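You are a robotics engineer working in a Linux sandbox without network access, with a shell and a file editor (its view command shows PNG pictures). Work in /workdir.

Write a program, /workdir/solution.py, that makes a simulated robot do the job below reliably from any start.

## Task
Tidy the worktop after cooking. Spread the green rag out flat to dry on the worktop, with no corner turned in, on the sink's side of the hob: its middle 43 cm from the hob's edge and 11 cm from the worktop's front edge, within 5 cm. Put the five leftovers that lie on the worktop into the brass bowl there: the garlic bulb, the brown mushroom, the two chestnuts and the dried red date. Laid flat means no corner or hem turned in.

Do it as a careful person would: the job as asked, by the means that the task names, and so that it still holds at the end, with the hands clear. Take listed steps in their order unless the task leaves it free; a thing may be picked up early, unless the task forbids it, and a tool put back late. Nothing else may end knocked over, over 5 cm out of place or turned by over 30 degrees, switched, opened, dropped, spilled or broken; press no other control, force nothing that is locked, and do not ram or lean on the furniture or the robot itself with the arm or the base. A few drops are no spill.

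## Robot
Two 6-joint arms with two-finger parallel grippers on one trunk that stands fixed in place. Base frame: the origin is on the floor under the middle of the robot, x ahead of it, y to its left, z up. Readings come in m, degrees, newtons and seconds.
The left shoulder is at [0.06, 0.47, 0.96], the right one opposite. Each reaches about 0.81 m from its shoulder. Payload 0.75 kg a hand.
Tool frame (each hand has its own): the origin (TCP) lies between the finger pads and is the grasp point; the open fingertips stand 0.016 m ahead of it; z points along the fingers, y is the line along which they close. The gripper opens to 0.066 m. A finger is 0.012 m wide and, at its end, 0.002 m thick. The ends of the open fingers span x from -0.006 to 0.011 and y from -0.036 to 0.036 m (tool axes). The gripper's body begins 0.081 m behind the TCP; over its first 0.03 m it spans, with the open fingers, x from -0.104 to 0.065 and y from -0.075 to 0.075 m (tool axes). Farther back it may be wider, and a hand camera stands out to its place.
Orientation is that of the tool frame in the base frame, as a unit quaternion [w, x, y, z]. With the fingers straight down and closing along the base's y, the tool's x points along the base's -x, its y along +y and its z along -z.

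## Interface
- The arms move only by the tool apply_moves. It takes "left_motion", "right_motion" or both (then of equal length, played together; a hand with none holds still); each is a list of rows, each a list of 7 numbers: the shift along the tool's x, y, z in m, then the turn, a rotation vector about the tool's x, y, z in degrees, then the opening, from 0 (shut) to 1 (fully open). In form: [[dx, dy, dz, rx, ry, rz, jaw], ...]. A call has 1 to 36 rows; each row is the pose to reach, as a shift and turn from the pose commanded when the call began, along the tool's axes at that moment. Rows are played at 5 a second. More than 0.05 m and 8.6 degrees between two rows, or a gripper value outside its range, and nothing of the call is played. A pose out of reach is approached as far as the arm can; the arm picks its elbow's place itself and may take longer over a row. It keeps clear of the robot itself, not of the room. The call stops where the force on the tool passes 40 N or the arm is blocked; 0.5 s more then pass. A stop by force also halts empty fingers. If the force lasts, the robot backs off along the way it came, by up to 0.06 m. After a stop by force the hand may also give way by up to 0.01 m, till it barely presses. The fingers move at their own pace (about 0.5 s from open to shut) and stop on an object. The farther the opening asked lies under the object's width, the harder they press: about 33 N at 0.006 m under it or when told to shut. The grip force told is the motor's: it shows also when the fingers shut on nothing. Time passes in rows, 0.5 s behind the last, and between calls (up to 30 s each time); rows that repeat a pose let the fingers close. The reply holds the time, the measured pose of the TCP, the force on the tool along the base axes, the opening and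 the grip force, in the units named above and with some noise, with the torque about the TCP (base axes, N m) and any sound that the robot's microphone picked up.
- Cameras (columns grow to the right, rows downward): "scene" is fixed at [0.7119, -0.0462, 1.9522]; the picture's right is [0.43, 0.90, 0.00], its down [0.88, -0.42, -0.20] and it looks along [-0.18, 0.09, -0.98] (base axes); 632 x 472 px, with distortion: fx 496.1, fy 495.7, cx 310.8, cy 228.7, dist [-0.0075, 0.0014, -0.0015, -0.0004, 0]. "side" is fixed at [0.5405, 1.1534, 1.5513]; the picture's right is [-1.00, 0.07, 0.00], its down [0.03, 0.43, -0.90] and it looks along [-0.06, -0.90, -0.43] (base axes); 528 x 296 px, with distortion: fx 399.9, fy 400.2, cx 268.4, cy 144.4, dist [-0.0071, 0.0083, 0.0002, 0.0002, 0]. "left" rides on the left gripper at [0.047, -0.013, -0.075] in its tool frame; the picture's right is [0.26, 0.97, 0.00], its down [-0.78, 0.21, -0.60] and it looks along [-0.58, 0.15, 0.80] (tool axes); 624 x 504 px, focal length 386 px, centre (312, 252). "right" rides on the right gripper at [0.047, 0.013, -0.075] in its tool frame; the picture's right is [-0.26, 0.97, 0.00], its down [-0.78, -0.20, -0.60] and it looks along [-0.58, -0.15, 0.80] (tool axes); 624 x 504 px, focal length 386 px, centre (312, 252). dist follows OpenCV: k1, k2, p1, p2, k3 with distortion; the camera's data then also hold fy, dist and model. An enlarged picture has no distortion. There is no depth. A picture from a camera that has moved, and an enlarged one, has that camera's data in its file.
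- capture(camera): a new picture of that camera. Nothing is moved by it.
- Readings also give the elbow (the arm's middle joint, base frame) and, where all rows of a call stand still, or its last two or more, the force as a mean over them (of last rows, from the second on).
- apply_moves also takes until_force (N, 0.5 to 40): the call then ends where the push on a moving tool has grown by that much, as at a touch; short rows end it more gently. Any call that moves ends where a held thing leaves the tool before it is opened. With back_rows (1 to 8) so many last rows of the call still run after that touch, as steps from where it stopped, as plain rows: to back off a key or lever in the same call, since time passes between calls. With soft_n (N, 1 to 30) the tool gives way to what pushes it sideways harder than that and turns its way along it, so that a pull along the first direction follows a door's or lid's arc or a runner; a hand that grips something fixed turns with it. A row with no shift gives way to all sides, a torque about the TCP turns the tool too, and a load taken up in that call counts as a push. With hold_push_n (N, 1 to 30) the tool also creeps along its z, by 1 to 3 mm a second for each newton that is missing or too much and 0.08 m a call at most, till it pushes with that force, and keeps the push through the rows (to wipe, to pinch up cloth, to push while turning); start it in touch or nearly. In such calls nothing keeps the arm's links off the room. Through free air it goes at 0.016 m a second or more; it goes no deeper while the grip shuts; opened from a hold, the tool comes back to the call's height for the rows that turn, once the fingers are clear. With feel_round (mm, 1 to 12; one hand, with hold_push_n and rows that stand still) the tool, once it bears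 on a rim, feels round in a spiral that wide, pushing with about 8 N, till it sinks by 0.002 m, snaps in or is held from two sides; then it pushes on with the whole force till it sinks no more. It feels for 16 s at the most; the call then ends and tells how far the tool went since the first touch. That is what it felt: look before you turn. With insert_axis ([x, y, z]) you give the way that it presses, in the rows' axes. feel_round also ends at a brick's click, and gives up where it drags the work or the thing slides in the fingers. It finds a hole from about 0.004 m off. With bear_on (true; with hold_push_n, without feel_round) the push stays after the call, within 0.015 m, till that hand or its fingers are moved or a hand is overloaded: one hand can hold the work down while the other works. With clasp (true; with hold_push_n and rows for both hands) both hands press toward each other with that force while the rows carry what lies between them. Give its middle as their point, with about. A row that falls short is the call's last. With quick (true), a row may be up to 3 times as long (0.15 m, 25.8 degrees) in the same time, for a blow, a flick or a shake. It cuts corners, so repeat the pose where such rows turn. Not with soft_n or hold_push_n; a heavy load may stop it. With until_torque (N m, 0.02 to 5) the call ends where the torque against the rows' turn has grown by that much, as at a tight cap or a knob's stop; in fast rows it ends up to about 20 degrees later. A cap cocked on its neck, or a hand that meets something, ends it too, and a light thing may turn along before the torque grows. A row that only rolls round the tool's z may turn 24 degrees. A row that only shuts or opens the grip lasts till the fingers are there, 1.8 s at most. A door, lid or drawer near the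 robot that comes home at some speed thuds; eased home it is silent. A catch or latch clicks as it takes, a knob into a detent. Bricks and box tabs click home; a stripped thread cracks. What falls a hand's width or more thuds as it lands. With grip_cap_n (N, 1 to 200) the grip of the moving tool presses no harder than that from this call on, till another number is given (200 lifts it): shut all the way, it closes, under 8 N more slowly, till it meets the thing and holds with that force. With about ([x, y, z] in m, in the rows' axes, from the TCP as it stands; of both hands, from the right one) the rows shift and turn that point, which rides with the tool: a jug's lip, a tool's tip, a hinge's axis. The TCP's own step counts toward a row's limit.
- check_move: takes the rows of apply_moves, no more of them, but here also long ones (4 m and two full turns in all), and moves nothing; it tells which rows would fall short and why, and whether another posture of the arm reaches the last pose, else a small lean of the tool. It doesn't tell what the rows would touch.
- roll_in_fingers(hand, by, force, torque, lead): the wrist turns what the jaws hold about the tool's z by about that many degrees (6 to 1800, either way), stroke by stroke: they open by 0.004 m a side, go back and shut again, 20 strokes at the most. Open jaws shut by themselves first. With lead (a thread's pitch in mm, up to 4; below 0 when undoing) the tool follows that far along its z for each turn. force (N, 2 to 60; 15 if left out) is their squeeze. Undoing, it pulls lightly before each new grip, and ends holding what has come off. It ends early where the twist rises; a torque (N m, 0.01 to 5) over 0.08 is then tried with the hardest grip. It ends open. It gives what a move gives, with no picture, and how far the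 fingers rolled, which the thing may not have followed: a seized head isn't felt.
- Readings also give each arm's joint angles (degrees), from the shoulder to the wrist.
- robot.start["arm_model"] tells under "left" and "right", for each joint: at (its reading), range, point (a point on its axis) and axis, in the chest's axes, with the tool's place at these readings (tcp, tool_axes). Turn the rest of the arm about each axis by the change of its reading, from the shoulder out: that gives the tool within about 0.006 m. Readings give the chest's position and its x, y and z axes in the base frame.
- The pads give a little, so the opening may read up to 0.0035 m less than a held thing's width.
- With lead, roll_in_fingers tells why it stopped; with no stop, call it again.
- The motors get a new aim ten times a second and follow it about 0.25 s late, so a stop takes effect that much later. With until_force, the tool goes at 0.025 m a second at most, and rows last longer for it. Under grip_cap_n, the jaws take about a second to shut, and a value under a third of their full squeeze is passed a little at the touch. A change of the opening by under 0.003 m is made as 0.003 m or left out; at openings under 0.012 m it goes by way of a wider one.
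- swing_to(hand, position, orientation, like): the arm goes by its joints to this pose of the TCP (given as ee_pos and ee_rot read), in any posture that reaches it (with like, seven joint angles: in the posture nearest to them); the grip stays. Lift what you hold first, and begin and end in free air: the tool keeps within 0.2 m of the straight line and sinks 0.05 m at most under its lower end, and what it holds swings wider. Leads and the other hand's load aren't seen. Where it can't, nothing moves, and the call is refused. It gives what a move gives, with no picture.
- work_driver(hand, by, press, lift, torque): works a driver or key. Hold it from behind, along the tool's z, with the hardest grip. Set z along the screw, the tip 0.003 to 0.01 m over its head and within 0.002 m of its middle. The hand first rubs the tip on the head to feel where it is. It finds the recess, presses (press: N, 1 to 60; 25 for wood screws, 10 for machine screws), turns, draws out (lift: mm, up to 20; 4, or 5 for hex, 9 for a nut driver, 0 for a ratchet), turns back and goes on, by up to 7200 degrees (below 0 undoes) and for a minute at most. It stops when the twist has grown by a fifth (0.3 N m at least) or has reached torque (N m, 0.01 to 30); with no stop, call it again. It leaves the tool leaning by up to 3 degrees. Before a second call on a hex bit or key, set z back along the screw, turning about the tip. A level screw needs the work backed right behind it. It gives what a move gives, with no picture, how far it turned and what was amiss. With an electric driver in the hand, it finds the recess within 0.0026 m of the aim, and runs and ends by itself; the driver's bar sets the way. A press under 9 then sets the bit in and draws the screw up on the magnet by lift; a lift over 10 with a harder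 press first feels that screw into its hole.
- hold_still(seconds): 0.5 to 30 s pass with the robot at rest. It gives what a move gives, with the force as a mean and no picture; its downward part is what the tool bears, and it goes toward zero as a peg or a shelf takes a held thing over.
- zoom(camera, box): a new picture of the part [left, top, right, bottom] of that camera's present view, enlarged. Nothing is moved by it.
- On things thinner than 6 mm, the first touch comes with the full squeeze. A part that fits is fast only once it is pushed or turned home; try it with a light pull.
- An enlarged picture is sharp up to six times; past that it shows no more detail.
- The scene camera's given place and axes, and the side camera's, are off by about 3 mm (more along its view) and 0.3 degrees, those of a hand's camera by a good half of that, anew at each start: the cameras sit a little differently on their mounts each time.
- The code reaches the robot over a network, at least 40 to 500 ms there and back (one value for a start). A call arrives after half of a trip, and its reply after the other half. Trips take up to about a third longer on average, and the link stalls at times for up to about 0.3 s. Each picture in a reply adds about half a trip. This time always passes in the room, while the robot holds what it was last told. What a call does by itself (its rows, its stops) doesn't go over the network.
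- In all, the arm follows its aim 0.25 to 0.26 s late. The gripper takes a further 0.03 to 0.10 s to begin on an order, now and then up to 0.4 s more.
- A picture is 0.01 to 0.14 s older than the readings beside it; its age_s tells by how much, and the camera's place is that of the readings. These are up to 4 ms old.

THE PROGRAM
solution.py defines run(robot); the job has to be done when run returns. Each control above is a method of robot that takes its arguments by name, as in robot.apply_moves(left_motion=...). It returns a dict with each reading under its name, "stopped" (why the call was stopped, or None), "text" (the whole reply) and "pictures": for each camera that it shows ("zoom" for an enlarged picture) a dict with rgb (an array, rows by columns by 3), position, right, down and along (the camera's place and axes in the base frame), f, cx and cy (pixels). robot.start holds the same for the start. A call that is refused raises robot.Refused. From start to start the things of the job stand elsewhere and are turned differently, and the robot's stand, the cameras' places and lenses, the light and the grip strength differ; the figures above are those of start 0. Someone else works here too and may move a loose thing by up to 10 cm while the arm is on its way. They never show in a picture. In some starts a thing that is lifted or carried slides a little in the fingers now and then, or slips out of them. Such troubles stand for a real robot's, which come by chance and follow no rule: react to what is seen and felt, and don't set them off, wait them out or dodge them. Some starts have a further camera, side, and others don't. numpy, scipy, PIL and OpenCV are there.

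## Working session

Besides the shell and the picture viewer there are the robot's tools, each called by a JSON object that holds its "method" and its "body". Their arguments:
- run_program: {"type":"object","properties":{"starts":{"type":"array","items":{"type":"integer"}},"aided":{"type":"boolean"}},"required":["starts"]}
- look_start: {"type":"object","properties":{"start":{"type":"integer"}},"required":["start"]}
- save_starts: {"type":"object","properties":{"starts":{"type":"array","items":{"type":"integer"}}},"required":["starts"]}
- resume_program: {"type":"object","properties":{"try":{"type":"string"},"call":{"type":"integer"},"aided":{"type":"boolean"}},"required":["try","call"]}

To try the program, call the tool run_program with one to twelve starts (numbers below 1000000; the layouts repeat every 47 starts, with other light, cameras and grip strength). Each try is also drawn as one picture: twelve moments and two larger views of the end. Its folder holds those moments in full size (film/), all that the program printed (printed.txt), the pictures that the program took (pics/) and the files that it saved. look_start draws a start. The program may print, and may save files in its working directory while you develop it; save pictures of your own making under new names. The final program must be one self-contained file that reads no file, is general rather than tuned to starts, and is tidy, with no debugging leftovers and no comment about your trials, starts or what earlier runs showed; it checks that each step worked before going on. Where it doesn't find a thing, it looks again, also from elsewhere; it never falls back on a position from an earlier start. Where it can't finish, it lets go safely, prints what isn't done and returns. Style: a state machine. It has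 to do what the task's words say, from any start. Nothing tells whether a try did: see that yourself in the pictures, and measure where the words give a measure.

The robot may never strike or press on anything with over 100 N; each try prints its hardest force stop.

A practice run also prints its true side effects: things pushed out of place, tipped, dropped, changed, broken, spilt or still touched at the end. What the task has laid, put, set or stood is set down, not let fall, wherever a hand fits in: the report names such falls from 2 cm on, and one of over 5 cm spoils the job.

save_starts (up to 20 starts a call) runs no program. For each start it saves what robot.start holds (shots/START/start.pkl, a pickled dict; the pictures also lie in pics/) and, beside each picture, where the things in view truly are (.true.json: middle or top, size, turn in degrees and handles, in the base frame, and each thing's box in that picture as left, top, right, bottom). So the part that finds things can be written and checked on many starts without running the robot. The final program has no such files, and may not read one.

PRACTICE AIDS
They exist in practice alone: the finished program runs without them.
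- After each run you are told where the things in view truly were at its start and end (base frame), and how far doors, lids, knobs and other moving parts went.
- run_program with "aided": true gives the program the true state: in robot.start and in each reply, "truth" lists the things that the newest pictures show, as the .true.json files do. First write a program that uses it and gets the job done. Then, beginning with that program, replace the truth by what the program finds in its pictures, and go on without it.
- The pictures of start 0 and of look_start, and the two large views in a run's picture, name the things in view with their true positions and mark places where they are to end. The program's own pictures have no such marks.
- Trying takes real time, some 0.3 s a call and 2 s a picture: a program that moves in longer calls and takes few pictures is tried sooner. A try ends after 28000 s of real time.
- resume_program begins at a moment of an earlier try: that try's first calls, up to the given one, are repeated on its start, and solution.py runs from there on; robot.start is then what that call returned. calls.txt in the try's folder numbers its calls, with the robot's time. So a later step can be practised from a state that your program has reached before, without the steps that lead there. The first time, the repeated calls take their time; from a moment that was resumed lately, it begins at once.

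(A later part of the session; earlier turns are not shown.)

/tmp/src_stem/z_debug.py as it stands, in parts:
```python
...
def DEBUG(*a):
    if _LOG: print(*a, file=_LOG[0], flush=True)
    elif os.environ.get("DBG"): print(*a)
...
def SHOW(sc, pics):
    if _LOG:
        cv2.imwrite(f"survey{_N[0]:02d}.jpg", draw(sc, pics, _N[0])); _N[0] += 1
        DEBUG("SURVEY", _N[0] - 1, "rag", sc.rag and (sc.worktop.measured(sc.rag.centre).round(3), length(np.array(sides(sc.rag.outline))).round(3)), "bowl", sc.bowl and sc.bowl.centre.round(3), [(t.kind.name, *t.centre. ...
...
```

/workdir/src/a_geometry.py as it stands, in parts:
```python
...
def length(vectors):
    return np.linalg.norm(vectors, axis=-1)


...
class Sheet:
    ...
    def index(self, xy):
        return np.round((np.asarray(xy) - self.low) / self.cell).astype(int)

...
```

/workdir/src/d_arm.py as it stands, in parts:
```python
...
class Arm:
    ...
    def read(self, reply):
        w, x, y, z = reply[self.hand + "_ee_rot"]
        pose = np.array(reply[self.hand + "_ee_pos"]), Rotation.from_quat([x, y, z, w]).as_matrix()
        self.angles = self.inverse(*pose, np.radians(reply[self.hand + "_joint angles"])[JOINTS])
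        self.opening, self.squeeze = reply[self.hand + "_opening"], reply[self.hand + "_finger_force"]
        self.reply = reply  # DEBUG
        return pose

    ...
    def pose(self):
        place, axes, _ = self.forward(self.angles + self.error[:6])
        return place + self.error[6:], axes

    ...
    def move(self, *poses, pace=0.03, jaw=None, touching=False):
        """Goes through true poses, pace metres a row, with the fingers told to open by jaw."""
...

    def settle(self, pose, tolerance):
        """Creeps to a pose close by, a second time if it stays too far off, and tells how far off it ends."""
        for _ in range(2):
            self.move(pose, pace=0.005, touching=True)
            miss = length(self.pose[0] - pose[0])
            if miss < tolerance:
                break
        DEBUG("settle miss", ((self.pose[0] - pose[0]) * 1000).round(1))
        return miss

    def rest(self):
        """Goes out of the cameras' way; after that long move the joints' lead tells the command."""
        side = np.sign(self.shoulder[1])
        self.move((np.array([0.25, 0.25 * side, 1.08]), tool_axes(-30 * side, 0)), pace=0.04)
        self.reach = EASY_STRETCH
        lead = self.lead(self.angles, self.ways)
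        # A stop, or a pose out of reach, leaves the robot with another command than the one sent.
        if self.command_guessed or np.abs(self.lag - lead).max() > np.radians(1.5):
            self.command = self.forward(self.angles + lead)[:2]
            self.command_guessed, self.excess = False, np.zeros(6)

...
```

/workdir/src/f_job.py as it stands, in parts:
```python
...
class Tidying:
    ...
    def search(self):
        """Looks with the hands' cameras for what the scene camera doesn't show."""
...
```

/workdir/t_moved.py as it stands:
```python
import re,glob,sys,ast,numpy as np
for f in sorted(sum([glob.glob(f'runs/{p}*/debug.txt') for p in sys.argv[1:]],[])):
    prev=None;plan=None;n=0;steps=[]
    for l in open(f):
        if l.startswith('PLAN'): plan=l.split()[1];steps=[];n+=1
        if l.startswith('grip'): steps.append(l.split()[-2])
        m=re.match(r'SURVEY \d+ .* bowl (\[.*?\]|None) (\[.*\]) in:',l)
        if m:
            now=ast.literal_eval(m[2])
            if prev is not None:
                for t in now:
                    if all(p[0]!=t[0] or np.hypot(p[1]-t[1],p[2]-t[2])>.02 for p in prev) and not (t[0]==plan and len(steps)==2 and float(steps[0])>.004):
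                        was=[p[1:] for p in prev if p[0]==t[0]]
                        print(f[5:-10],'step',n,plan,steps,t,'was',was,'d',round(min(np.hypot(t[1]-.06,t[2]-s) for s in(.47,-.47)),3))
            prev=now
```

{"method": "run_program", "body": {"starts": [473,476,479,482,485,488,491,494,497,500,503,506]}}

```text
start 473: the program ran to its end; ended at 251 s after 136 calls; force stops 0; side effects: garlic bulb was let fall 3 cm into its place; picture: runs/039_start473/film.png
truly, at the start (base frame, m): green rag middle [0.56, 0.299, 0.881], its own corners [[0.495, 0.359, 0.881], [0.528, 0.216, 0.881], [0.625, 0.239, 0.881], [0.591, 0.381, 0.881]], 100% lying open; worktop top [0.64, -0.1, 0.88], turned -90.0 degrees; dried jujube middle [0.485, -0.275, 0.888], turned -90.0 degrees; brass bowl middle [0.515, -0.114, 0.908], turned -90.0 degrees; garlic bulb middle [0.583, -0.234, 0.898], turned 153.0 degrees; shiitake mushroom middle [0.605, 0.024, 0.897], turned 68.0 degrees; chestnut middle [0.485, 0.075, 0.89], turned -90.0 degrees; chestnut middle [0.485, 0.13, 0.89], turned -90.0 degrees
truly, at the end (base frame, m): green rag middle [0.585, 0.089, 0.881], its own corners [[0.532, 0.161, 0.881], [0.538, 0.014, 0.881], [0.637, 0.017, 0.881], [0.63, 0.164, 0.881]], 100% lying open; worktop top [0.64, -0.1, 0.88], turned -90.0 degrees; dried jujube middle [0.504, -0.095, 0.892], turned -54.0 degrees; brass bowl middle [0.515, -0.113, 0.908], turned -89.0 degrees; garlic bulb middle [0.491, -0.125, 0.912], turned -164.0 degrees; shiitake mushroom middle [0.539, -0.11, 0.922], turned 84.0 degrees; chestnut middle [0.523, -0.128, 0.894], turned -76.0 degrees; chestnut middle [0.532, -0.1, 0.895], turned -103.0 degrees
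truly, parts that move: top kitchen drawer slides from 0 (shut) to 400 (open) mm: 0 at the start, 0 to 0 on the way, 0 at the end; middle kitchen drawer slides from 0 (shut) to 400 (open) mm: 0 at the start, 0 to 0 on the way, 0 at the end; tap lever turns from 0 (shut) to 55 (open) degrees: 0 at the start, 0 to 0 on the way, 0 at the end
The rag is laid out and the leftovers are in the bowl.

start 476: the program ran to its end; ended at 288 s after 188 calls; force stops 0; side effects: none; picture: runs/039_start476/film.png
truly, at the start (base frame, m): green rag middle [0.56, 0.299, 0.881], its own corners [[0.495, 0.359, 0.881], [0.528, 0.216, 0.881], [0.625, 0.239, 0.881], [0.591, 0.381, 0.881]], 100% lying open; worktop top [0.64, -0.1, 0.88], turned -90.0 degrees; dried jujube middle [0.485, -0.275, 0.888], turned -90.0 degrees; brass bowl middle [0.515, -0.114, 0.908], turned -90.0 degrees; garlic bulb middle [0.551, -0.222, 0.898], turned -65.0 degrees; shiitake mushroom middle [0.612, 0.002, 0.897], turned 52.0 degrees; chestnut middle [0.485, 0.075, 0.89], turned -90.0 degrees; chestnut middle [0.485, 0.13, 0.89], turned -90.0 degrees
truly, at the end (base frame, m): green rag middle [0.577, 0.079, 0.881], its own corners [[0.524, 0.149, 0.881], [0.533, 0.002, 0.881], [0.631, 0.01, 0.881], [0.621, 0.154, 0.881]], 100% lying open; worktop top [0.64, -0.1, 0.88], turned -90.0 degrees; dried jujube middle [0.496, -0.115, 0.893], turned -19.0 degrees; brass bowl middle [0.515, -0.113, 0.908], turned -90.0 degrees; garlic bulb middle [0.512, -0.138, 0.92], turned -78.0 degrees; shiitake mushroom middle [0.516, -0.092, 0.914], turned 91.0 degrees; chestnut middle [0.52, -0.125, 0.894], turned -121.0 degrees; chestnut middle [0.541, -0.12, 0.896], turned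 -94.0 degrees
truly, parts that move: top kitchen drawer slides from 0 (shut) to 400 (open) mm: 0 at the start, 0 to 0 on the way, 0 at the end; middle kitchen drawer slides from 0 (shut) to 400 (open) mm: 0 at the start, 0 to 0 on the way, 0 at the end; tap lever turns from 0 (shut) to 55 (open) degrees: 0 at the start, 0 to 0 on the way, 0 at the end
Stopped in carry: stopped in row 10 (right hand): the held thing left the tool; the commanded pose is now the measured one
The rag is laid out and the leftovers are in the bowl.

start 479: the program ran to its end; ended at 296 s after 150 calls; force stops 0; side effects: none; picture: runs/039_start479/film.png
truly, at the start (base frame, m): green rag middle [0.56, 0.249, 0.881], its own corners [[0.495, 0.309, 0.881], [0.528, 0.166, 0.881], [0.625, 0.189, 0.881], [0.591, 0.331, 0.881]], 100% lying open; worktop top [0.64, -0.15, 0.88], turned -90.0 degrees; dried jujube middle [0.485, -0.325, 0.888], turned -90.0 degrees; brass bowl middle [0.515, -0.164, 0.908], turned -90.0 degrees; garlic bulb middle [0.625, -0.182, 0.898], turned -168.0 degrees; shiitake mushroom middle [0.62, -0.011, 0.897], turned 27.0 degrees; chestnut middle [0.485, 0.025, 0.89], turned -90.0 degrees; chestnut middle [0.485, 0.08, 0.89], turned -90.0 degrees
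truly, at the end (base frame, m): green rag middle [0.589, 0.039, 0.881], its own corners [[0.54, 0.113, 0.881], [0.538, -0.035, 0.881], [0.637, -0.035, 0.881], [0.638, 0.112, 0.881]], 100% lying open; worktop top [0.64, -0.15, 0.88], turned -90.0 degrees; dried jujube middle [0.517, -0.166, 0.892], turned -61.0 degrees; brass bowl middle [0.515, -0.164, 0.908], turned -90.0 degrees; garlic bulb middle [0.505, -0.14, 0.924], turned -159.0 degrees; shiitake mushroom middle [0.528, -0.179, 0.913], turned 110.0 degrees; chestnut middle [0.525, -0.144, 0.893], turned 23.0 degrees; chestnut middle [0.489, -0.167, 0.898], turned -75.0 degrees
truly, parts that move: top kitchen drawer slides from 0 (shut) to 400 (open) mm: 0 at the start, 0 to 0 on the way, 0 at the end; tap lever turns from 0 (shut) to 55 (open) degrees: 0 at the start, 0 to 0 on the way, 0 at the end
The chestnut isn't between the fingers.
The rag is laid out and the leftovers are in the bowl.

start 482: the program ran to its end; ended at 192 s after 137 calls; force stops 0; side effects: none; picture: runs/039_start482/film.png
truly, at the start (base frame, m): green rag middle [0.56, 0.199, 0.881], its own corners [[0.495, 0.259, 0.881], [0.528, 0.116, 0.881], [0.625, 0.14, 0.881], [0.591, 0.281, 0.881]], 100% lying open; worktop top [0.64, -0.2, 0.88], turned -90.0 degrees; dried jujube middle [0.485, -0.375, 0.888], turned -90.0 degrees; brass bowl middle [0.515, -0.214, 0.908], turned -90.0 degrees; garlic bulb middle [0.548, -0.341, 0.898], turned 174.0 degrees; shiitake mushroom middle [0.603, -0.038, 0.897], turned -95.0 degrees; chestnut middle [0.485, -0.025, 0.89], turned -90.0 degrees; chestnut middle [0.485, 0.03, 0.89], turned -90.0 degrees
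truly, at the end (base frame, m): green rag middle [0.585, -0.007, 0.881], its own corners [[0.54, 0.069, 0.881], [0.531, -0.079, 0.881], [0.63, -0.083, 0.881], [0.638, 0.062, 0.881]], 100% lying open; worktop top [0.64, -0.2, 0.88], turned -90.0 degrees; dried jujube middle [0.514, -0.193, 0.892], turned -81.0 degrees; brass bowl middle [0.515, -0.214, 0.908], turned -90.0 degrees; garlic bulb middle [0.493, -0.222, 0.921], turned -99.0 degrees; shiitake mushroom middle [0.532, -0.199, 0.916], turned -113.0 degrees; chestnut middle [0.502, -0.217, 0.894], turned -74.0 degrees; chestnut middle [0.52, -0.232, 0.895], turned -150.0 degrees
truly, parts that move: top kitchen drawer slides from 0 (shut) to 400 (open) mm: 0 at the start, 0 to 0 on the way, 0 at the end
The rag is laid out and the leftovers are in the bowl.

start 485: the program ran to its end; ended at 218 s after 137 calls; force stops 0; side effects: none; picture: runs/039_start485/film.png
truly, at the start (base frame, m): green rag middle [0.56, 0.249, 0.881], its own corners [[0.495, 0.309, 0.881], [0.528, 0.166, 0.881], [0.625, 0.19, 0.881], [0.591, 0.331, 0.881]], 100% lying open; worktop top [0.64, -0.15, 0.88], turned -90.0 degrees; dried jujube middle [0.485, -0.325, 0.888], turned -90.0 degrees; brass bowl middle [0.515, -0.164, 0.908], turned -90.0 degrees; garlic bulb middle [0.615, -0.289, 0.898], turned 93.0 degrees; shiitake mushroom middle [0.577, -0.026, 0.897], turned 171.0 degrees; chestnut middle [0.485, 0.025, 0.89], turned -90.0 degrees; chestnut middle [0.485, 0.08, 0.89], turned -90.0 degrees
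truly, at the end (base frame, m): green rag middle [0.584, 0.045, 0.881], its own corners [[0.534, 0.119, 0.881], [0.535, -0.029, 0.881], [0.634, -0.027, 0.881], [0.632, 0.119, 0.881]], 100% lying open; worktop top [0.64, -0.15, 0.88], turned -90.0 degrees; dried jujube middle [0.516, -0.167, 0.892], turned -53.0 degrees; brass bowl middle [0.515, -0.164, 0.908], turned -90.0 degrees; garlic bulb middle [0.497, -0.179, 0.923], turned 114.0 degrees; shiitake mushroom middle [0.53, -0.148, 0.914], turned -120.0 degrees; chestnut middle [0.488, -0.166, 0.898], turned -78.0 degrees; chestnut middle [0.524, -0.188, 0.895], turned 158.0 degrees
truly, parts that move: top kitchen drawer slides from 0 (shut) to 400 (open) mm: 0 at the start, 0 to 0 on the way, 0 at the end; tap lever turns from 0 (shut) to 55 (open) degrees: 0 at the start, 0 to 0 on the way, 0 at the end
The rag is laid out and the leftovers are in the bowl.

start 488: the program ran to its end; ended at 253 s after 149 calls; force stops 0; side effects: chestnut was let fall 2 cm into its place; picture: runs/039_start488/film.png
truly, at the start (base frame, m): green rag middle [0.56, 0.349, 0.881], its own corners [[0.495, 0.409, 0.881], [0.528, 0.266, 0.881], [0.625, 0.29, 0.881], [0.591, 0.431, 0.881]], 100% lying open; worktop top [0.64, -0.05, 0.88], turned -90.0 degrees; dried jujube middle [0.485, -0.225, 0.888], turned -90.0 degrees; brass bowl middle [0.515, -0.064, 0.908], turned -90.0 degrees; garlic bulb middle [0.552, -0.174, 0.898], turned 69.0 degrees; shiitake mushroom middle [0.614, 0.125, 0.897], turned -141.0 degrees; chestnut middle [0.485, 0.125, 0.89], turned -90.0 degrees; chestnut middle [0.485, 0.18, 0.89], turned -90.0 degrees
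truly, at the end (base frame, m): green rag middle [0.586, 0.138, 0.881], its own corners [[0.533, 0.21, 0.881], [0.54, 0.063, 0.881], [0.639, 0.068, 0.881], [0.631, 0.213, 0.881]], 100% lying open; worktop top [0.64, -0.05, 0.88], turned -90.0 degrees; dried jujube middle [0.522, -0.051, 0.892], turned -45.0 degrees; brass bowl middle [0.515, -0.064, 0.908], turned -90.0 degrees; garlic bulb middle [0.519, -0.034, 0.917], turned 97.0 degrees; shiitake mushroom middle [0.537, -0.067, 0.919], turned 162.0 degrees; chestnut middle [0.494, -0.08, 0.895], turned -66.0 degrees; chestnut middle [0.531, -0.077, 0.895], turned -53.0 degrees
truly, parts that move: top kitchen drawer slides from 0 (shut) to 400 (open) mm: 0 at the start, 0 to 0 on the way, 0 at the end; middle kitchen drawer slides from 0 (shut) to 400 (open) mm: 0 at the start, 0 to 0 on the way, 0 at the end; tap lever turns from 0 (shut) to 55 (open) degrees: 0 at the start, 0 to 0 on the way, 0 at the end
The mushroom isn't between the fingers.
The rag is laid out and the leftovers are in the bowl.

start 491: the program ran to its end; ended at 328 s after 181 calls; force stops 0; side effects: chestnut was let fall 3 cm into its place; picture: runs/039_start491/film.png
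truly, at the start (base frame, m): green rag middle [0.56, 0.349, 0.881], its own corners [[0.495, 0.409, 0.881], [0.528, 0.266, 0.881], [0.625, 0.289, 0.881], [0.591, 0.431, 0.881]], 100% lying open; worktop top [0.64, -0.05, 0.88], turned -90.0 degrees; dried jujube middle [0.485, -0.225, 0.888], turned -90.0 degrees; brass bowl middle [0.515, -0.064, 0.908], turned -90.0 degrees; garlic bulb middle [0.571, -0.205, 0.898], turned -171.0 degrees; shiitake mushroom middle [0.551, 0.117, 0.897], turned -33.0 degrees; chestnut middle [0.485, 0.125, 0.89], turned -90.0 degrees; chestnut middle [0.485, 0.18, 0.89], turned -90.0 degrees
truly, at the end (base frame, m): green rag middle [0.586, 0.141, 0.881], its own corners [[0.535, 0.213, 0.881], [0.538, 0.065, 0.881], [0.637, 0.068, 0.881], [0.633, 0.215, 0.881]], 100% lying open; worktop top [0.64, -0.05, 0.88], turned -90.0 degrees; dried jujube middle [0.499, -0.055, 0.893], turned -11.0 degrees; brass bowl middle [0.515, -0.064, 0.908], turned -90.0 degrees; garlic bulb middle [0.509, -0.043, 0.915], turned -136.0 degrees; shiitake mushroom middle [0.531, -0.08, 0.916], turned -26.0 degrees; chestnut middle [0.527, -0.053, 0.894], turned -147.0 degrees; chestnut middle [0.511, -0.079, 0.894], turned -30.0 degrees
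truly, parts that move: top kitchen drawer slides from 0 (shut) to 400 (open) mm: 0 at the start, 0 to 0 on the way, 0 at the end; tap lever turns from 0 (shut) to 55 (open) degrees: 0 at the start, 0 to 0 on the way, 0 at the end
The rag is laid out and the leftovers are in the bowl.

start 494: the program ran to its end; ended at 204 s after 136 calls; force stops 0; side effects: none; picture: runs/039_start494/film.png
truly, at the start (base frame, m): green rag middle [0.56, 0.249, 0.881], its own corners [[0.495, 0.309, 0.881], [0.528, 0.166, 0.881], [0.625, 0.19, 0.881], [0.591, 0.331, 0.881]], 100% lying open; worktop top [0.64, -0.15, 0.88], turned -90.0 degrees; dried jujube middle [0.485, -0.325, 0.888], turned -90.0 degrees; brass bowl middle [0.515, -0.164, 0.908], turned -90.0 degrees; garlic bulb middle [0.596, -0.281, 0.898], turned 16.0 degrees; shiitake mushroom middle [0.555, -0.034, 0.897], turned 25.0 degrees; chestnut middle [0.485, 0.025, 0.89], turned -90.0 degrees; chestnut middle [0.485, 0.08, 0.89], turned -90.0 degrees
truly, at the end (base frame, m): green rag middle [0.586, 0.043, 0.881], its own corners [[0.534, 0.115, 0.881], [0.538, -0.033, 0.881], [0.637, -0.028, 0.881], [0.631, 0.118, 0.881]], 100% lying open; worktop top [0.64, -0.15, 0.88], turned -90.0 degrees; dried jujube middle [0.512, -0.181, 0.892], turned -104.0 degrees; brass bowl middle [0.515, -0.164, 0.908], turned -90.0 degrees; garlic bulb middle [0.49, -0.165, 0.921], turned -25.0 degrees; shiitake mushroom middle [0.534, -0.165, 0.913], turned -153.0 degrees; chestnut middle [0.499, -0.155, 0.899], turned -85.0 degrees; chestnut middle [0.524, -0.148, 0.894], turned -83.0 degrees
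truly, parts that move: top kitchen drawer slides from 0 (shut) to 400 (open) mm: 0 at the start, 0 to 0 on the way, 0 at the end; tap lever turns from 0 (shut) to 55 (open) degrees: 0 at the start, 0 to 0 on the way, 0 at the end
The rag is laid out and the leftovers are in the bowl.

start 497: the program ran to its end; ended at 242 s after 137 calls; force stops 0; side effects: none; picture: runs/039_start497/film.png
truly, at the start (base frame, m): green rag middle [0.56, 0.249, 0.881], its own corners [[0.495, 0.309, 0.881], [0.528, 0.166, 0.881], [0.625, 0.19, 0.881], [0.591, 0.331, 0.881]], 100% lying open; worktop top [0.64, -0.15, 0.88], turned -90.0 degrees; dried jujube middle [0.485, -0.325, 0.888], turned -90.0 degrees; brass bowl middle [0.515, -0.164, 0.908], turned -90.0 degrees; garlic bulb middle [0.629, -0.271, 0.898], turned 56.0 degrees; shiitake mushroom middle [0.565, -0.025, 0.897], turned -139.0 degrees; chestnut middle [0.485, 0.025, 0.89], turned -90.0 degrees; chestnut middle [0.485, 0.08, 0.89], turned -90.0 degrees
truly, at the end (base frame, m): green rag middle [0.585, 0.043, 0.881], its own corners [[0.532, 0.115, 0.881], [0.537, -0.033, 0.881], [0.636, -0.029, 0.881], [0.63, 0.118, 0.881]], 100% lying open; worktop top [0.64, -0.15, 0.88], turned -90.0 degrees; dried jujube middle [0.513, -0.17, 0.892], turned -53.0 degrees; brass bowl middle [0.516, -0.165, 0.908], turned -92.0 degrees; garlic bulb middle [0.499, -0.181, 0.92], turned 42.0 degrees; shiitake mushroom middle [0.529, -0.15, 0.914], turned -59.0 degrees; chestnut middle [0.495, -0.159, 0.899], turned -120.0 degrees; chestnut middle [0.532, -0.181, 0.896], turned -165.0 degrees
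truly, parts that move: top kitchen drawer slides from 0 (shut) to 400 (open) mm: 0 at the start, 0 to 0 on the way, 0 at the end; tap lever turns from 0 (shut) to 55 (open) degrees: 0 at the start, 0 to 0 on the way, 0 at the end
The rag is laid out and the leftovers are in the bowl.

start 500: the program ran to its end; ended at 265 s after 176 calls; force stops 0; side effects: chestnut was let fall 2 cm into its place; picture: runs/039_start500/film.png
truly, at the start (base frame, m): green rag middle [0.61, 0.299, 0.881], its own corners [[0.545, 0.359, 0.881], [0.578, 0.216, 0.881], [0.675, 0.24, 0.881], [0.641, 0.381, 0.881]], 100% lying open; worktop top [0.69, -0.1, 0.88], turned -90.0 degrees; dried jujube middle [0.535, -0.275, 0.888], turned -90.0 degrees; brass bowl middle [0.565, -0.114, 0.908], turned -90.0 degrees; garlic bulb middle [0.678, -0.262, 0.898], turned 42.0 degrees; shiitake mushroom middle [0.558, 0.013, 0.897], turned 175.0 degrees; chestnut middle [0.535, 0.075, 0.89], turned -90.0 degrees; chestnut middle [0.535, 0.13, 0.89], turned -90.0 degrees
truly, at the end (base frame, m): green rag middle [0.636, 0.093, 0.881], its own corners [[0.587, 0.167, 0.881], [0.585, 0.019, 0.881], [0.684, 0.02, 0.881], [0.685, 0.166, 0.881]], 100% lying open; worktop top [0.69, -0.1, 0.88], turned -90.0 degrees; dried jujube middle [0.576, -0.1, 0.892], turned -48.0 degrees; brass bowl middle [0.565, -0.113, 0.908], turned -90.0 degrees; garlic bulb middle [0.551, -0.133, 0.919], turned 64.0 degrees; shiitake mushroom middle [0.581, -0.097, 0.917], turned 168.0 degrees; chestnut middle [0.555, -0.125, 0.894], turned -112.0 degrees; chestnut middle [0.579, -0.127, 0.898], turned 39.0 degrees
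truly, parts that move: top kitchen drawer slides from 0 (shut) to 400 (open) mm: 0 at the start, 0 to 0 on the way, 0 at the end; tap lever turns from 0 (shut) to 55 (open) degrees: 0 at the start, 0 to 0 on the way, 0 at the end
Stopped in pick: stopped in row 3 (right hand): the held thing left the tool; the commanded pose is now the measured one
The rag is laid out and the leftovers are in the bowl.

start 503: the program ran to its end; ended at 229 s after 137 calls; force stops 0; side effects: none; picture: runs/039_start503/film.png
truly, at the start (base frame, m): green rag middle [0.56, 0.199, 0.881], its own corners [[0.495, 0.259, 0.881], [0.528, 0.116, 0.881], [0.625, 0.14, 0.881], [0.591, 0.281, 0.881]], 100% lying open; worktop top [0.64, -0.2, 0.88], turned -90.0 degrees; dried jujube middle [0.485, -0.375, 0.888], turned -90.0 degrees; brass bowl middle [0.515, -0.214, 0.908], turned -90.0 degrees; garlic bulb middle [0.532, -0.323, 0.898], turned 81.0 degrees; shiitake mushroom middle [0.598, -0.071, 0.897], turned 5.0 degrees; chestnut middle [0.485, -0.025, 0.89], turned -90.0 degrees; chestnut middle [0.485, 0.03, 0.89], turned -90.0 degrees
truly, at the end (base frame, m): green rag middle [0.584, -0.02, 0.881], its own corners [[0.534, 0.051, 0.881], [0.534, -0.094, 0.881], [0.633, -0.092, 0.881], [0.632, 0.052, 0.881]], 100% lying open; worktop top [0.64, -0.2, 0.88], turned -90.0 degrees; dried jujube middle [0.522, -0.193, 0.892], turned -90.0 degrees; brass bowl middle [0.515, -0.212, 0.908], turned -93.0 degrees; garlic bulb middle [0.517, -0.236, 0.909], turned -151.0 degrees; shiitake mushroom middle [0.506, -0.193, 0.914], turned 79.0 degrees; chestnut middle [0.495, -0.225, 0.895], turned -106.0 degrees; chestnut middle [0.534, -0.216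, 0.894], turned -159.0 degrees
truly, parts that move: top kitchen drawer slides from 0 (shut) to 400 (open) mm: 0 at the start, 0 to 0 on the way, 0 at the end; tap lever turns from 0 (shut) to 55 (open) degrees: 0 at the start, 0 to 0 on the way, 0 at the end
The rag is laid out and the leftovers are in the bowl.

start 506: the program ran to its end; ended at 267 s after 177 calls; force stops 0; side effects: none; picture: runs/039_start506/film.png
truly, at the start (base frame, m): green rag middle [0.61, 0.299, 0.881], its own corners [[0.545, 0.359, 0.881], [0.578, 0.216, 0.881], [0.675, 0.24, 0.881], [0.641, 0.381, 0.881]], 100% lying open; worktop top [0.69, -0.1, 0.88], turned -90.0 degrees; dried jujube middle [0.535, -0.275, 0.888], turned -90.0 degrees; brass bowl middle [0.565, -0.114, 0.908], turned -90.0 degrees; garlic bulb middle [0.616, -0.277, 0.898], turned 155.0 degrees; shiitake mushroom middle [0.574, 0.002, 0.897], turned 108.0 degrees; chestnut middle [0.535, 0.075, 0.89], turned -90.0 degrees; chestnut middle [0.535, 0.13, 0.89], turned -90.0 degrees
truly, at the end (base frame, m): green rag middle [0.639, 0.085, 0.881], its own corners [[0.589, 0.159, 0.881], [0.589, 0.011, 0.881], [0.688, 0.013, 0.881], [0.687, 0.159, 0.881]], 100% lying open; worktop top [0.69, -0.1, 0.88], turned -90.0 degrees; dried jujube middle [0.577, -0.101, 0.892], turned -59.0 degrees; brass bowl middle [0.565, -0.114, 0.908], turned -90.0 degrees; garlic bulb middle [0.536, -0.114, 0.921], turned 140.0 degrees; shiitake mushroom middle [0.57, -0.127, 0.908], turned 166.0 degrees; chestnut middle [0.54, -0.104, 0.896], turned -105.0 degrees; chestnut middle [0.566, -0.087, 0.9], turned -44.0 degrees
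truly, parts that move: top kitchen drawer slides from 0 (shut) to 400 (open) mm: 0 at the start, 0 to 0 on the way, 0 at the end; tap lever turns from 0 (shut) to 55 (open) degrees: 0 at the start, 0 to 0 on the way, 0 at the end
The rag is laid out and the leftovers are in the bowl.
```

```bash
cd /workdir && for r in 479 488 500; do echo == $r; grep -v '^   locate\|^move\|^  \[\|^STATE\|^rag corner\|^bowl off\|^  options' runs/039_start$r/debug.txt | grep -B7 -A2 'grip [a-z]* 0.01[12]' | cut -c1-235 | head -12; done; grep -h "bowl off" runs/039*/debug.txt | awk '{print $3}' | sort -n | awk '{a[NR]=$1} END{print NR, a[int(NR/2)], a[NR-3],a[NR-2],a[NR-1],a[NR]}'; grep -h "bowl off None" runs/039*/debug.txt | wc -l
```

```text
== 479
grip right 0.03219999999999999 t 109.3 jaw 0.0322 0.1
SURVEY 3 rag (array([0.115, 0.431]), array([0.1  , 0.148], dtype=float32)) bowl [ 0.514 -0.162] [('mushroom', 0.615, -0.255), ('chestnut', 0.484, 0.081), ('chestnut', 0.484, 0.026), ('garlic', 0.624, -0.179)] in: []
PLAN chestnut right bowl at [0.485 0.029 0.898] yaw 55 tilt 36 width 0.028 open 0.051 cost 2.0 4.8 release [ 0.511 -0.169  0.924] tilt 16.0
look right [0.4757 0.0094 0.9665] surprise mm [ 1.3 -1.8 -0.9] deg [0. 0. 0.]
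still there chestnut 60 hidden 11 absent 0
settle miss [0.5 0.3 0.8]
grip right 0.0 t 138.6 jaw 0.0009 0.1
grip right 0.0129 t 140.8 jaw 0.0127 0.0
SURVEY 4 rag (array([0.115, 0.431]), array([0.1  , 0.148], dtype=float32)) bowl [ 0.514 -0.162] [('mushroom', 0.615, -0.255), ('chestnut', 0.484, 0.081), ('chestnut', 0.498, -0.038), ('garlic', 0.624, -0.179)] in: []
PLAN chestnut right bowl at [ 0.495 -0.039  0.898] yaw 9 tilt 32 width 0.033 open 0.051 cost 2.2 4.9 release [ 0.521 -0.151  0.927] tilt 16.0
== 488
look left [0.2441 0.2379 1.0806] surprise mm [ -6.3 -12.    2.9] deg [ 3.  -1.6 -1.4]
look right [ 0.2503 -0.2529  1.0754] surprise mm [ 1.3 -2.1 -4.4] deg [ 1.  -1.4  1.2]
PLAN mushroom left worktop at [0.611 0.122 0.901] yaw -26 tilt 32 width 0.052 open 0.066 cost 2.2 16.4 release [0.497 0.059 0.902] tilt 32.0
look left [0.5932 0.1383 0.97  ] surprise mm [-0.6  8.7 -1. ] deg [-0.7 -0.1  0.1]
still there mushroom 60 hidden 0 absent 0
settle miss [-0.8 -1.2 -0.4]
grip left 0.0 t 24.2 jaw 0.0 21.9
grip left 0.012 t 25.7 jaw 0.012 0.2
SURVEY 1 rag (array([0.086, 0.641]), array([0.1  , 0.148], dtype=float32)) bowl [ 0.514 -0.066] [('date', 0.485, -0.227), ('mushroom', 0.646, 0.078), ('chestnut', 0.483, 0.177), ('chestnut', 0.483, 0.122), ('garlic', 0.55, -0.18)] in: 
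PLAN mushroom left worktop at [0.645 0.079 0.897] yaw -34 tilt 48 width 0.052 open 0.066 cost 3.0 20.4 release [0.498 0.053 0.898] tilt 48.0
== 500
255 0.6 3.8 4.0 4.1 4.4
29
```

```bash
cd /workdir && grep -v '^   locate\|^move\|^  \[\|^STATE\|^rag corner\|^bowl off\|^  options' runs/039_start500/debug.txt | grep -B5 -A4 'STOPPED' | cut -c1-700 | head -14; python3 t_moved.py 039
```

```text
SURVEY 6 rag (array([0.112, 0.431]), array([0.1  , 0.148], dtype=float32)) bowl [ 0.568 -0.114] [('mushroom', 0.614, -0.284), ('garlic', 0.68, -0.264)] in: []
PLAN mushroom right bowl at [ 0.615 -0.283  0.901] yaw 49 tilt 16 width 0.052 open 0.066 cost 1.5 5.9 release [ 0.585 -0.093  0.935] tilt 32.0
look right [ 0.6065 -0.2901  0.9716] surprise mm [-1.1  0.4 -1.3] deg [-0.   0.2  0.1]
still there mushroom 60 hidden 0 absent 0
settle miss [ 0.4 -0.2  6.2]
STOPPED stopped in row 3 (right hand): the held thing left the tool; the commanded pose is now the measured one | TEXT t: 193.6 ; left_ee_pos: [0.2438, 0.2531, 1.0823] ; left_ee_rot: [0.006, 0.254, 0.967, 0.008] ; left_wrist_force: [-1.1, 0.9, -0.9] ; left_mean force: [1.78, -2.38, 0.12] ; left_wrist_torque: [-0.12, -0.08, 0.0] ; left_opening: 0.0442 ; left_finger_force: 0.0 ; left_joint angles: [50.5, -14.1, 0.0, 100.9, -1.1, 93.2, 21.0] ; left_elbow: [0.05, 0.4821, 1.265] ; right_ee_pos: [0.6116, -0.2829, 0.9128] ; right_ee_rot: [0.142, -0.444, 0.884, 0.024] ; right_wrist_force: [2.9, 0.4, -0.1] ; right_mean force: [12.57, 3.79, -1.49] ; right_wrist_torque: [0.11, -0.03, 0.01] ; right_open
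look right [ 0.6168 -0.2841  0.9189] surprise mm [-0.1  0.6 -0.1] deg [ 0.  -0.1 -0. ]
settle miss [ 1.8 -1.5  8.1]
grip right 0.06252680066239945 t 200.8 jaw 0.0625 0.1
SURVEY 7 rag (array([0.112, 0.431]), array([0.1  , 0.148], dtype=float32)) bowl [ 0.568 -0.114] [('mushroom', 0.609, -0.28), ('garlic', 0.68, -0.264)] in: []
039_start479 step 4 chestnut ['0.0009', '0.0127'] ('chestnut', 0.498, -0.038) was [(0.484, 0.081), (0.484, 0.026)] d 0.615
039_start488 step 1 mushroom ['0.0', '0.012'] ('mushroom', 0.646, 0.078) was [(0.612, 0.122)] d 0.705
```

```bash
cd /workdir && grep -v '^   locate\|^  \[\|^rag corner\|^bowl off\|^  options' runs/039_start500/debug.txt | grep -B7 -A12 'STOPPED' | cut -c1-260 | head -22; grep -h "^settle miss\|^grip .* 0.0 t" runs/039*/debug.txt runs/030*/debug.txt | grep -B1 "^grip" | grep settle | tr -d '[]' | awk '{print sqrt($3*$3+$4*$4+$5*$5)}' | sort -n | awk '{a[NR]=$1} END{print NR, a[int(NR/2)], a[NR-5], a[NR-4], a[NR-3],a[NR-2],a[NR-1],a[NR]}'
```

```text
move right 15 t 185.1 miss mm [-1.1 -0.3  2.6] ways [-1  1 -1  1  1 -1] travel [-35.2  49.7 -45.9   9.4 -16.8 -54.9] excess [ 0.09  0.42 -0.28 -0.27 -0.03  0.09] J3 56.0 minJ5 72.0 F [-22.3, -4.9, -5.3] jaw 0.0658 0.0
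look right [ 0.6065 -0.2901  0.9716] surprise mm [-1.1  0.4 -1.3] deg [-0.   0.2  0.1]
still there mushroom 60 hidden 0 absent 0
move right 8 t 188.1 miss mm [-1.6 -0.6 -2.3] ways [ 1  1  1  1 -1 -1] travel [ 0.5  3.3  5.9  0.1 -9.1 -0.7] excess [-0.03  0.51 -0.83 -0.19  0.49 -0.22] J3 62.0 minJ5 66.0 F [2.1, 0.7, 4.4] jaw 0.0658 0.0
move right 4 t 189.4 miss mm [-0.4 -0.5 -2.2] ways [ 1  1  1  1 -1 -1] travel [ 0.   1.2  0.1  0.2 -1.1 -0.6] excess [-0.06  0.31 -0.88 -0.27  0.46 -0.1 ] J3 62.0 minJ5 64.0 F [-16.1, -6.0, -0.6] jaw 0.0658 0.1
move right 2 t 190.4 miss mm [ 0.5 -0.2  6.3] ways [ 1 -1  1  1 -1  1] travel [ 0.  -0.9  0.1  0.  -0.1  0.3] excess [-0.07  0.69 -0.97 -0.27  0.6  -0.19] J3 62.0 minJ5 64.0 F [24.7, 6.9, -1.3] jaw 0.0658 0.1
settle miss [ 0.4 -0.2  6.2]
STOPPED stopped in row 3 (right hand): the held thing left the tool; the commanded pose is now the measured one | TEXT t: 193.6 ; left_ee_pos: [0.2438, 0.2531, 1.0823] ; left_ee_rot: [0.006, 0.254, 0.967, 0.008] ; left_wrist_force: [-1.1, 0.9, -0.9] ; left_mea
STATE recover
STATE carry
move right 3 t 194.8 miss mm [ 1.7 -1.7  6.4] ways [ 1  1 -1 -1  1  1] travel [-0.   0.1 -1.8 -0.5  2.   0.1] excess [-0.19  0.55  0.12  0.32  0.06 -0.01] J3 60.0 minJ5 65.0 F [-21.0, -6.4, -2.9] jaw 0.0298 7.8
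STATE place
look right [ 0.6168 -0.2841  0.9189] surprise mm [-0.1  0.6 -0.1] deg [ 0.  -0.1 -0. ]
move right 4 t 196.8 miss mm [ 1.2 -1.6  1.4] ways [ 1  1  1  1 -1 -1] travel [-0.2  0.4  0.9  0.6 -1.  -0.1] excess [-0.02  0.82 -0.35 -0.13  0.53 -0.07] J3 61.0 minJ5 66.0 F [12.2, 3.9, 11.7] jaw 0.0298 8.1
move right 4 t 198.2 miss mm [ 2.4 -1.5  7.7] ways [ 1  1  1  1 -1 -1] travel [-0.   0.1  0.3 -0.  -0.7 -0.2] excess [ 0.13  1.23 -0.02 -0.13  0.47 -0.21] J3 61.0 minJ5 64.0 F [12.2, 2.1, 14.4] jaw 0.0307 9.8
move right 3 t 199.4 miss mm [ 1.9 -1.5  8.1] ways [ 1  1  1  1 -1 -1] travel [ 0.  -0.3  0.5  0.  -0.4  0.1] excess [ 0.13  0.87 -0.21 -0.17  0.92 -0.2 ] J3 62.0 minJ5 64.0 F [18.6, 4.7, 13.2] jaw 0.0304 9.2
settle miss [ 1.8 -1.5  8.1]
grip right 0.06252680066239945 t 200.8 jaw 0.0625 0.1
STATE withdraw
move right 8 t 203.2 miss mm [ 0.3 -2.   9.5] ways [-1 -1 -1 -1  1  1] travel [-0.4 -3.3 -8.2 -0.7 10.6  1.5] excess [ 0.13  1.04 -0.03  0.21  0.02 -0.12] J3 53.0 minJ5 67.0 F [-1.9, -0.5, -7.1] jaw 0.0625 0.1
154 1.31909 3.23728 4.11218 4.32666 4.74658 5.13225 6.62193
```

```bash
cd /workdir && python3 - <<'E'
import cv2,glob,numpy as np,re
calls=[l.split() for l in open('runs/039_start500/calls.txt')]
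print([c for c in calls if 180<float(c[1])<202])
print(sorted(glob.glob('runs/039_start500/pics/*right.png'))[-8:])
a=cv2.imread('runs/039_start500/survey06.jpg');b=cv2.imread('runs/039_start500/survey07.jpg')
cv2.imwrite('v/a.png',np.hstack([cv2.resize(x[:,-400:],None,fx=1.6,fy=1.6) for x in (a,b)]))
E
```

```text
[['114', '180.2', 's', 'zoom'], ['115', '180.3', 's', 'zoom'], ['116', '180.4', 's', 'zoom'], ['117', '185.1', 's', 'apply_moves'], ['118', '185.2', 's', 'capture'], ['119', '185.6', 's', 'capture'], ['120', '188.1', 's', 'apply_moves'], ['121', '189.4', 's', 'apply_moves'], ['122', '190.4', 's', 'apply_moves'], ['123', '193.6', 's', 'apply_moves'], ['124', '194.8', 's', 'apply_moves'], ['125', '194.9', 's', 'capture'], ['126', '195.2', 's', 'capture'], ['127', '196.8', 's', 'apply_moves'], ['128', '198.2', 's', 'apply_moves'], ['129', '199.4', 's', 'apply_moves'], ['130', '200.8', 's', 'apply_moves']]
['runs/039_start500/pics/114_right.png', 'runs/039_start500/pics/121_right.png', 'runs/039_start500/pics/134_right.png', 'runs/039_start500/pics/141_right.png', 'runs/039_start500/pics/155_right.png', 'runs/039_start500/pics/163_right.png', 'runs/039_start500/pics/175_right.png', 'runs/039_start500/pics/183_right.png']
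```

View /workdir/v/a.png

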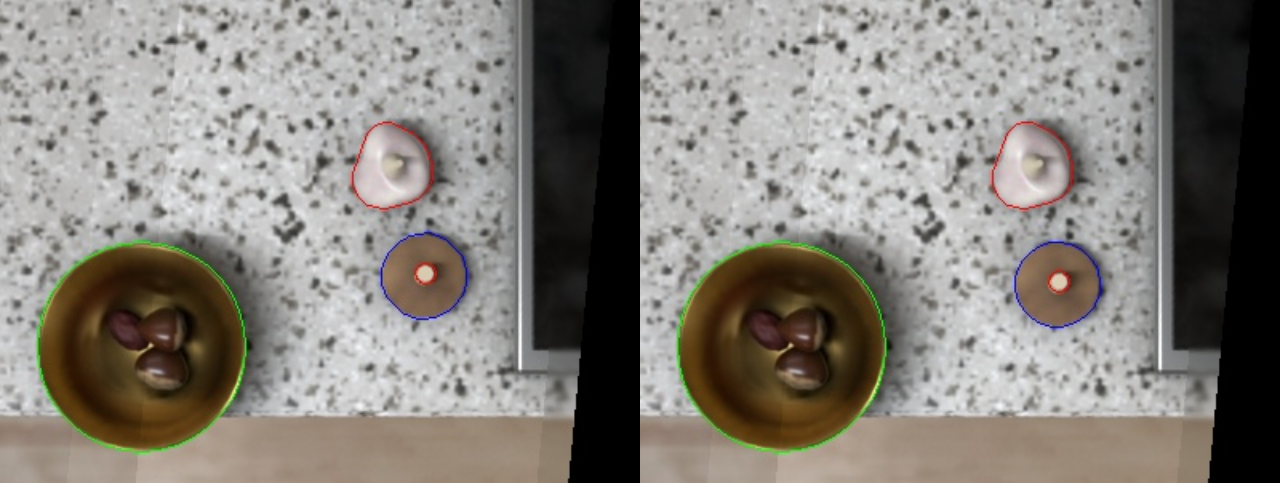

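```bash
cd /workdir && python3 - <<'E'
import re,glob,numpy as np
rows=[]
for f in sorted(glob.glob('runs/0[23]*/debug.txt')):
    L=[l for l in open(f) if l.startswith(('move','settle','grip','look','STOPPED','STATE'))]
    state=None
    for i,l in enumerate(L):
        if l.startswith('STATE'): state=l.split()[1]
        if l.startswith('settle'):
            j=i-1;ms=[]
            while L[j].startswith('move'):
                ms.insert(0,np.array(re.search(r'miss mm \[(.*?)\]',L[j])[1].split(),float));j-=1
            if len(ms)==3: rows.append((state,f[5:-10],ms[1],ms[2]))
            else: rows.append((state,f[5:-10],ms[-1],None))
for st in('pick','place'):
    R=[r for r in rows if r[0]==st];two=[r for r in R if r[3] is not None]
    print(st,len(R),'second',len(two))
    for name,sel in(('low',lambda r:r[2][2]<-1.2),('high',lambda r:r[2][2]>1.2),('side',lambda r:abs(r[2][2])<=1.2)):
        S=[r for r in two if sel(r)]
        if S:
            print(' ',name,len(S),'first z',np.round([r[2][2] for r in S],0).astype(int).tolist()[:40]);print('      second z',np.round([r[3][2] for r in S],0).astype(int).tolist()[:40])
            print('      xy',np.round(np.mean([np.hypot(*r[2][:2]) for r in S]),1),'->',np.round(np.mean([np.hypot(*r[3][:2]) for r in S]),1),'max',np.round(max(np.hypot(*r[2][:2]) for r in S),1),np.round(max(np.hypot(*r[3][:2]) for r in S),1))
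E
```

```text
pick 267 second 98
  low 12 first z [-3, -3, -2, -2, -2, -2, -2, -2, -2, -2, -4, -3]
      second z [-1, -1, 0, 2, 6, 4, -4, 1, -2, 6, 2, 4]
      xy 1.3 -> 1.3 max 2.1 2.8
  high 81 first z [2, 2, 2, 4, 2, 2, 2, 3, 4, 1, 4, 2, 4, 2, 2, 5, 4, 2, 2, 2, 3, 1, 2, 4, 4, 3, 10, 27, 9, 7, 10, 30, 28, 24, 9, 25, 22, 8, 15, 27]
      second z [2, -1, -2, 1, -1, 0, 2, 3, 3, 1, 3, 4, 4, 3, -2, 3, 1, 5, 1, 0, 1, 1, -2, 0, 0, 0, 9, 24, 9, 7, 9, 27, 27, 22, 8, 21, 28, 4, 14, 22]
      xy 5.2 -> 5.0 max 12.8 13.4
  side 5 first z [0, -1, -1, 0, 1]
      second z [0, 1, -1, 0, 1]
      xy 2.3 -> 1.5 max 2.6 2.5
place 204 second 2
  high 2 first z [6, 8]
      second z [4, 8]
      xy 2.0 -> 1.7 max 2.8 2.4
```

```bash
cd /workdir && python3 - <<'E'
p='src/d_arm.py';s=open(p).read()
a=s[s.index("    def settle(self"):s.index("    def rest(self")]
b='''    def settle(self, pose, tolerance):
        """Creeps to a pose close by, again if it stays too far off, and tells how far off it ends."""
        for attempt in (1, 2, 3):
            self.move(pose, pace=0.005, touching=True)
            off = self.pose[0] - pose[0]
            # A little too low does no harm, while going back up tends to overshoot.
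            miss = length(off * [1, 1, 1 if off[2] > 0 else 0.4])
            if miss < attempt * tolerance:
                break
        DEBUG("settle miss", (off * 1000).round(1), attempt)
        return miss

'''
open(p,'w').write(s.replace(a,b))
E
cat > final.sh <<'E'
#!/bin/bash
# final build: the library parts without the debugging lines
cd /workdir
cat src/[a-y]_*.py | grep -v '^\s*DEBUG(\|^\s*SHOW(\|# DEBUG$' | python3 -c "
import sys;sys.stdout.write(sys.stdin.read().rstrip()+'\n')" > ${1:-solution.py}
python3 -m py_compile ${1:-solution.py} && ! grep -n 'DEBUG\|SHOW' ${1:-solution.py}
E
chmod +x final.sh; ./final.sh /tmp/final.py; wc /tmp/final.py; awk 'length>120{print FILENAME": "FNR": "length}' /tmp/final.py | wc -l;  awk 'length>125{print FNR": "length}' /tmp/final.py | tr '\n' ' '
python3 - <<'E'
import ast,collections
src=open('/tmp/final.py').read();t=ast.parse(src)
defs=collections.Counter();uses=collections.Counter()
for n in ast.walk(t):
    if isinstance(n,(ast.FunctionDef,ast.ClassDef)): defs[n.name]+=1
    elif isinstance(n,ast.Name): (uses if isinstance(n.ctx,ast.Load) else defs)[n.id]+=1
    elif isinstance(n,ast.Attribute): (uses if isinstance(n.ctx,ast.Load) else defs)[n.attr]+=1
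    elif isinstance(n,ast.alias): defs[(n.asname or n.name)]+=1
    elif isinstance(n,ast.arg): defs[n.arg]+=1
print('unused',[d for d in defs if not uses[d]])
import builtins
names={n.id for n in ast.walk(t) if isinstance(n,ast.Name) and isinstance(n.ctx,ast.Load)}
print('undefined',[n for n in names if n not in defs and not hasattr(builtins,n)])
top={n.name for n in t.body if isinstance(n,(ast.FunctionDef,ast.ClassDef))}
for f in ast.walk(t):
    if isinstance(f,(ast.FunctionDef,ast.Lambda)):
        loc={a.arg for a in f.args.args}|{n.id for n in ast.walk(f) if isinstance(n,ast.Name) and isinstance(n.ctx,ast.Store)}
        if loc&top: print('shadow',getattr(f,'name','lambda'),f.lineno,loc&top)
        ld={n.id for n in ast.walk(f) if isinstance(n,ast.Name) and isinstance(n.ctx,ast.Load)}
        un=[v for v in loc-ld if v not in('_','self')]
        if un: print('unused local',getattr(f,'name','lambda'),un)
E
```

```text
 1383  7673 68274 /tmp/final.py
11
324: 134 872: 130 1011: 126 1021: 129 unused ['__init__', '_']
undefined ['stop', 'unseen']
shadow place 350 {'length'}
shadow area 353 {'length', 'depths'}
shadow lambda 341 {'length'}
```

```bash
cd /workdir && awk 'length>120{print FNR": "$0}' /tmp/final.py; grep -n "length)\|length:" src/b_sight.py | head
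```

```text
324:         scores = np.array([sheet.read(rise, np.c_[offsets, 0 * offsets][:, None] + np.outer(lengths, heading(90 + turn))).mean(axis=1)
637:         for joint, axis, pivot in zip(rotation(self.axes * (angles - self.model_angles)[:, None]), self.axes, self.pivots):
838:                 heights = np.maximum(heights, (thing.base + kind.waist + dome * (kind.height - kind.waist)) * (depth > 0))
872:         least = np.max([places[:, 2], places[:, 2] + self.lifts(places, axes, points, [0.012])[0], TOP + height - lowest], axis=0)
947:         found = self.grasps_round(arm, thing, relief, traced(thing.outline, 60), thing.base + thing.kind.waist, thing.base)
950:             found += [replace(grasp, cost=grasp.cost + STEM_COST) for grasp in self.grasps_round(arm, thing, relief, *stem)]
1011:         spots = np.vstack([circle(centre, share * widest, count) for share, count in ((0, 1), (0.4, 6), (0.75, 10), (1, 14))])
1021:         spots = scene.worktop.place(*combinations(np.arange(thing.kind.inner + 0.003, 0.25, 0.008), np.arange(0.05, 0.7, 0.008)))
1026:         guesses = ((np.maximum(far - 0.58, 0) / 0.07) ** 2 + 40 * (far > 0.755) + length(spots - scene.bowl.centre) / 0.2
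1112:         costs[ok] += np.max([relief.crowding(places[ok] - 0.002 * UP, axes[ok], hand) for places, axes in poses], axis=0)
1152:         print("Not done: " + "; ".join(undone) + "." if undone else "The rag is laid out and the leftovers are in the bowl.")
151:        edge = min(lengths[glass], key=lambda length: abs(length - middle))
160:    def place(self, depth, length):
164:        return np.array([self.place(depth, length) for depth in depths for length in lengths])
```

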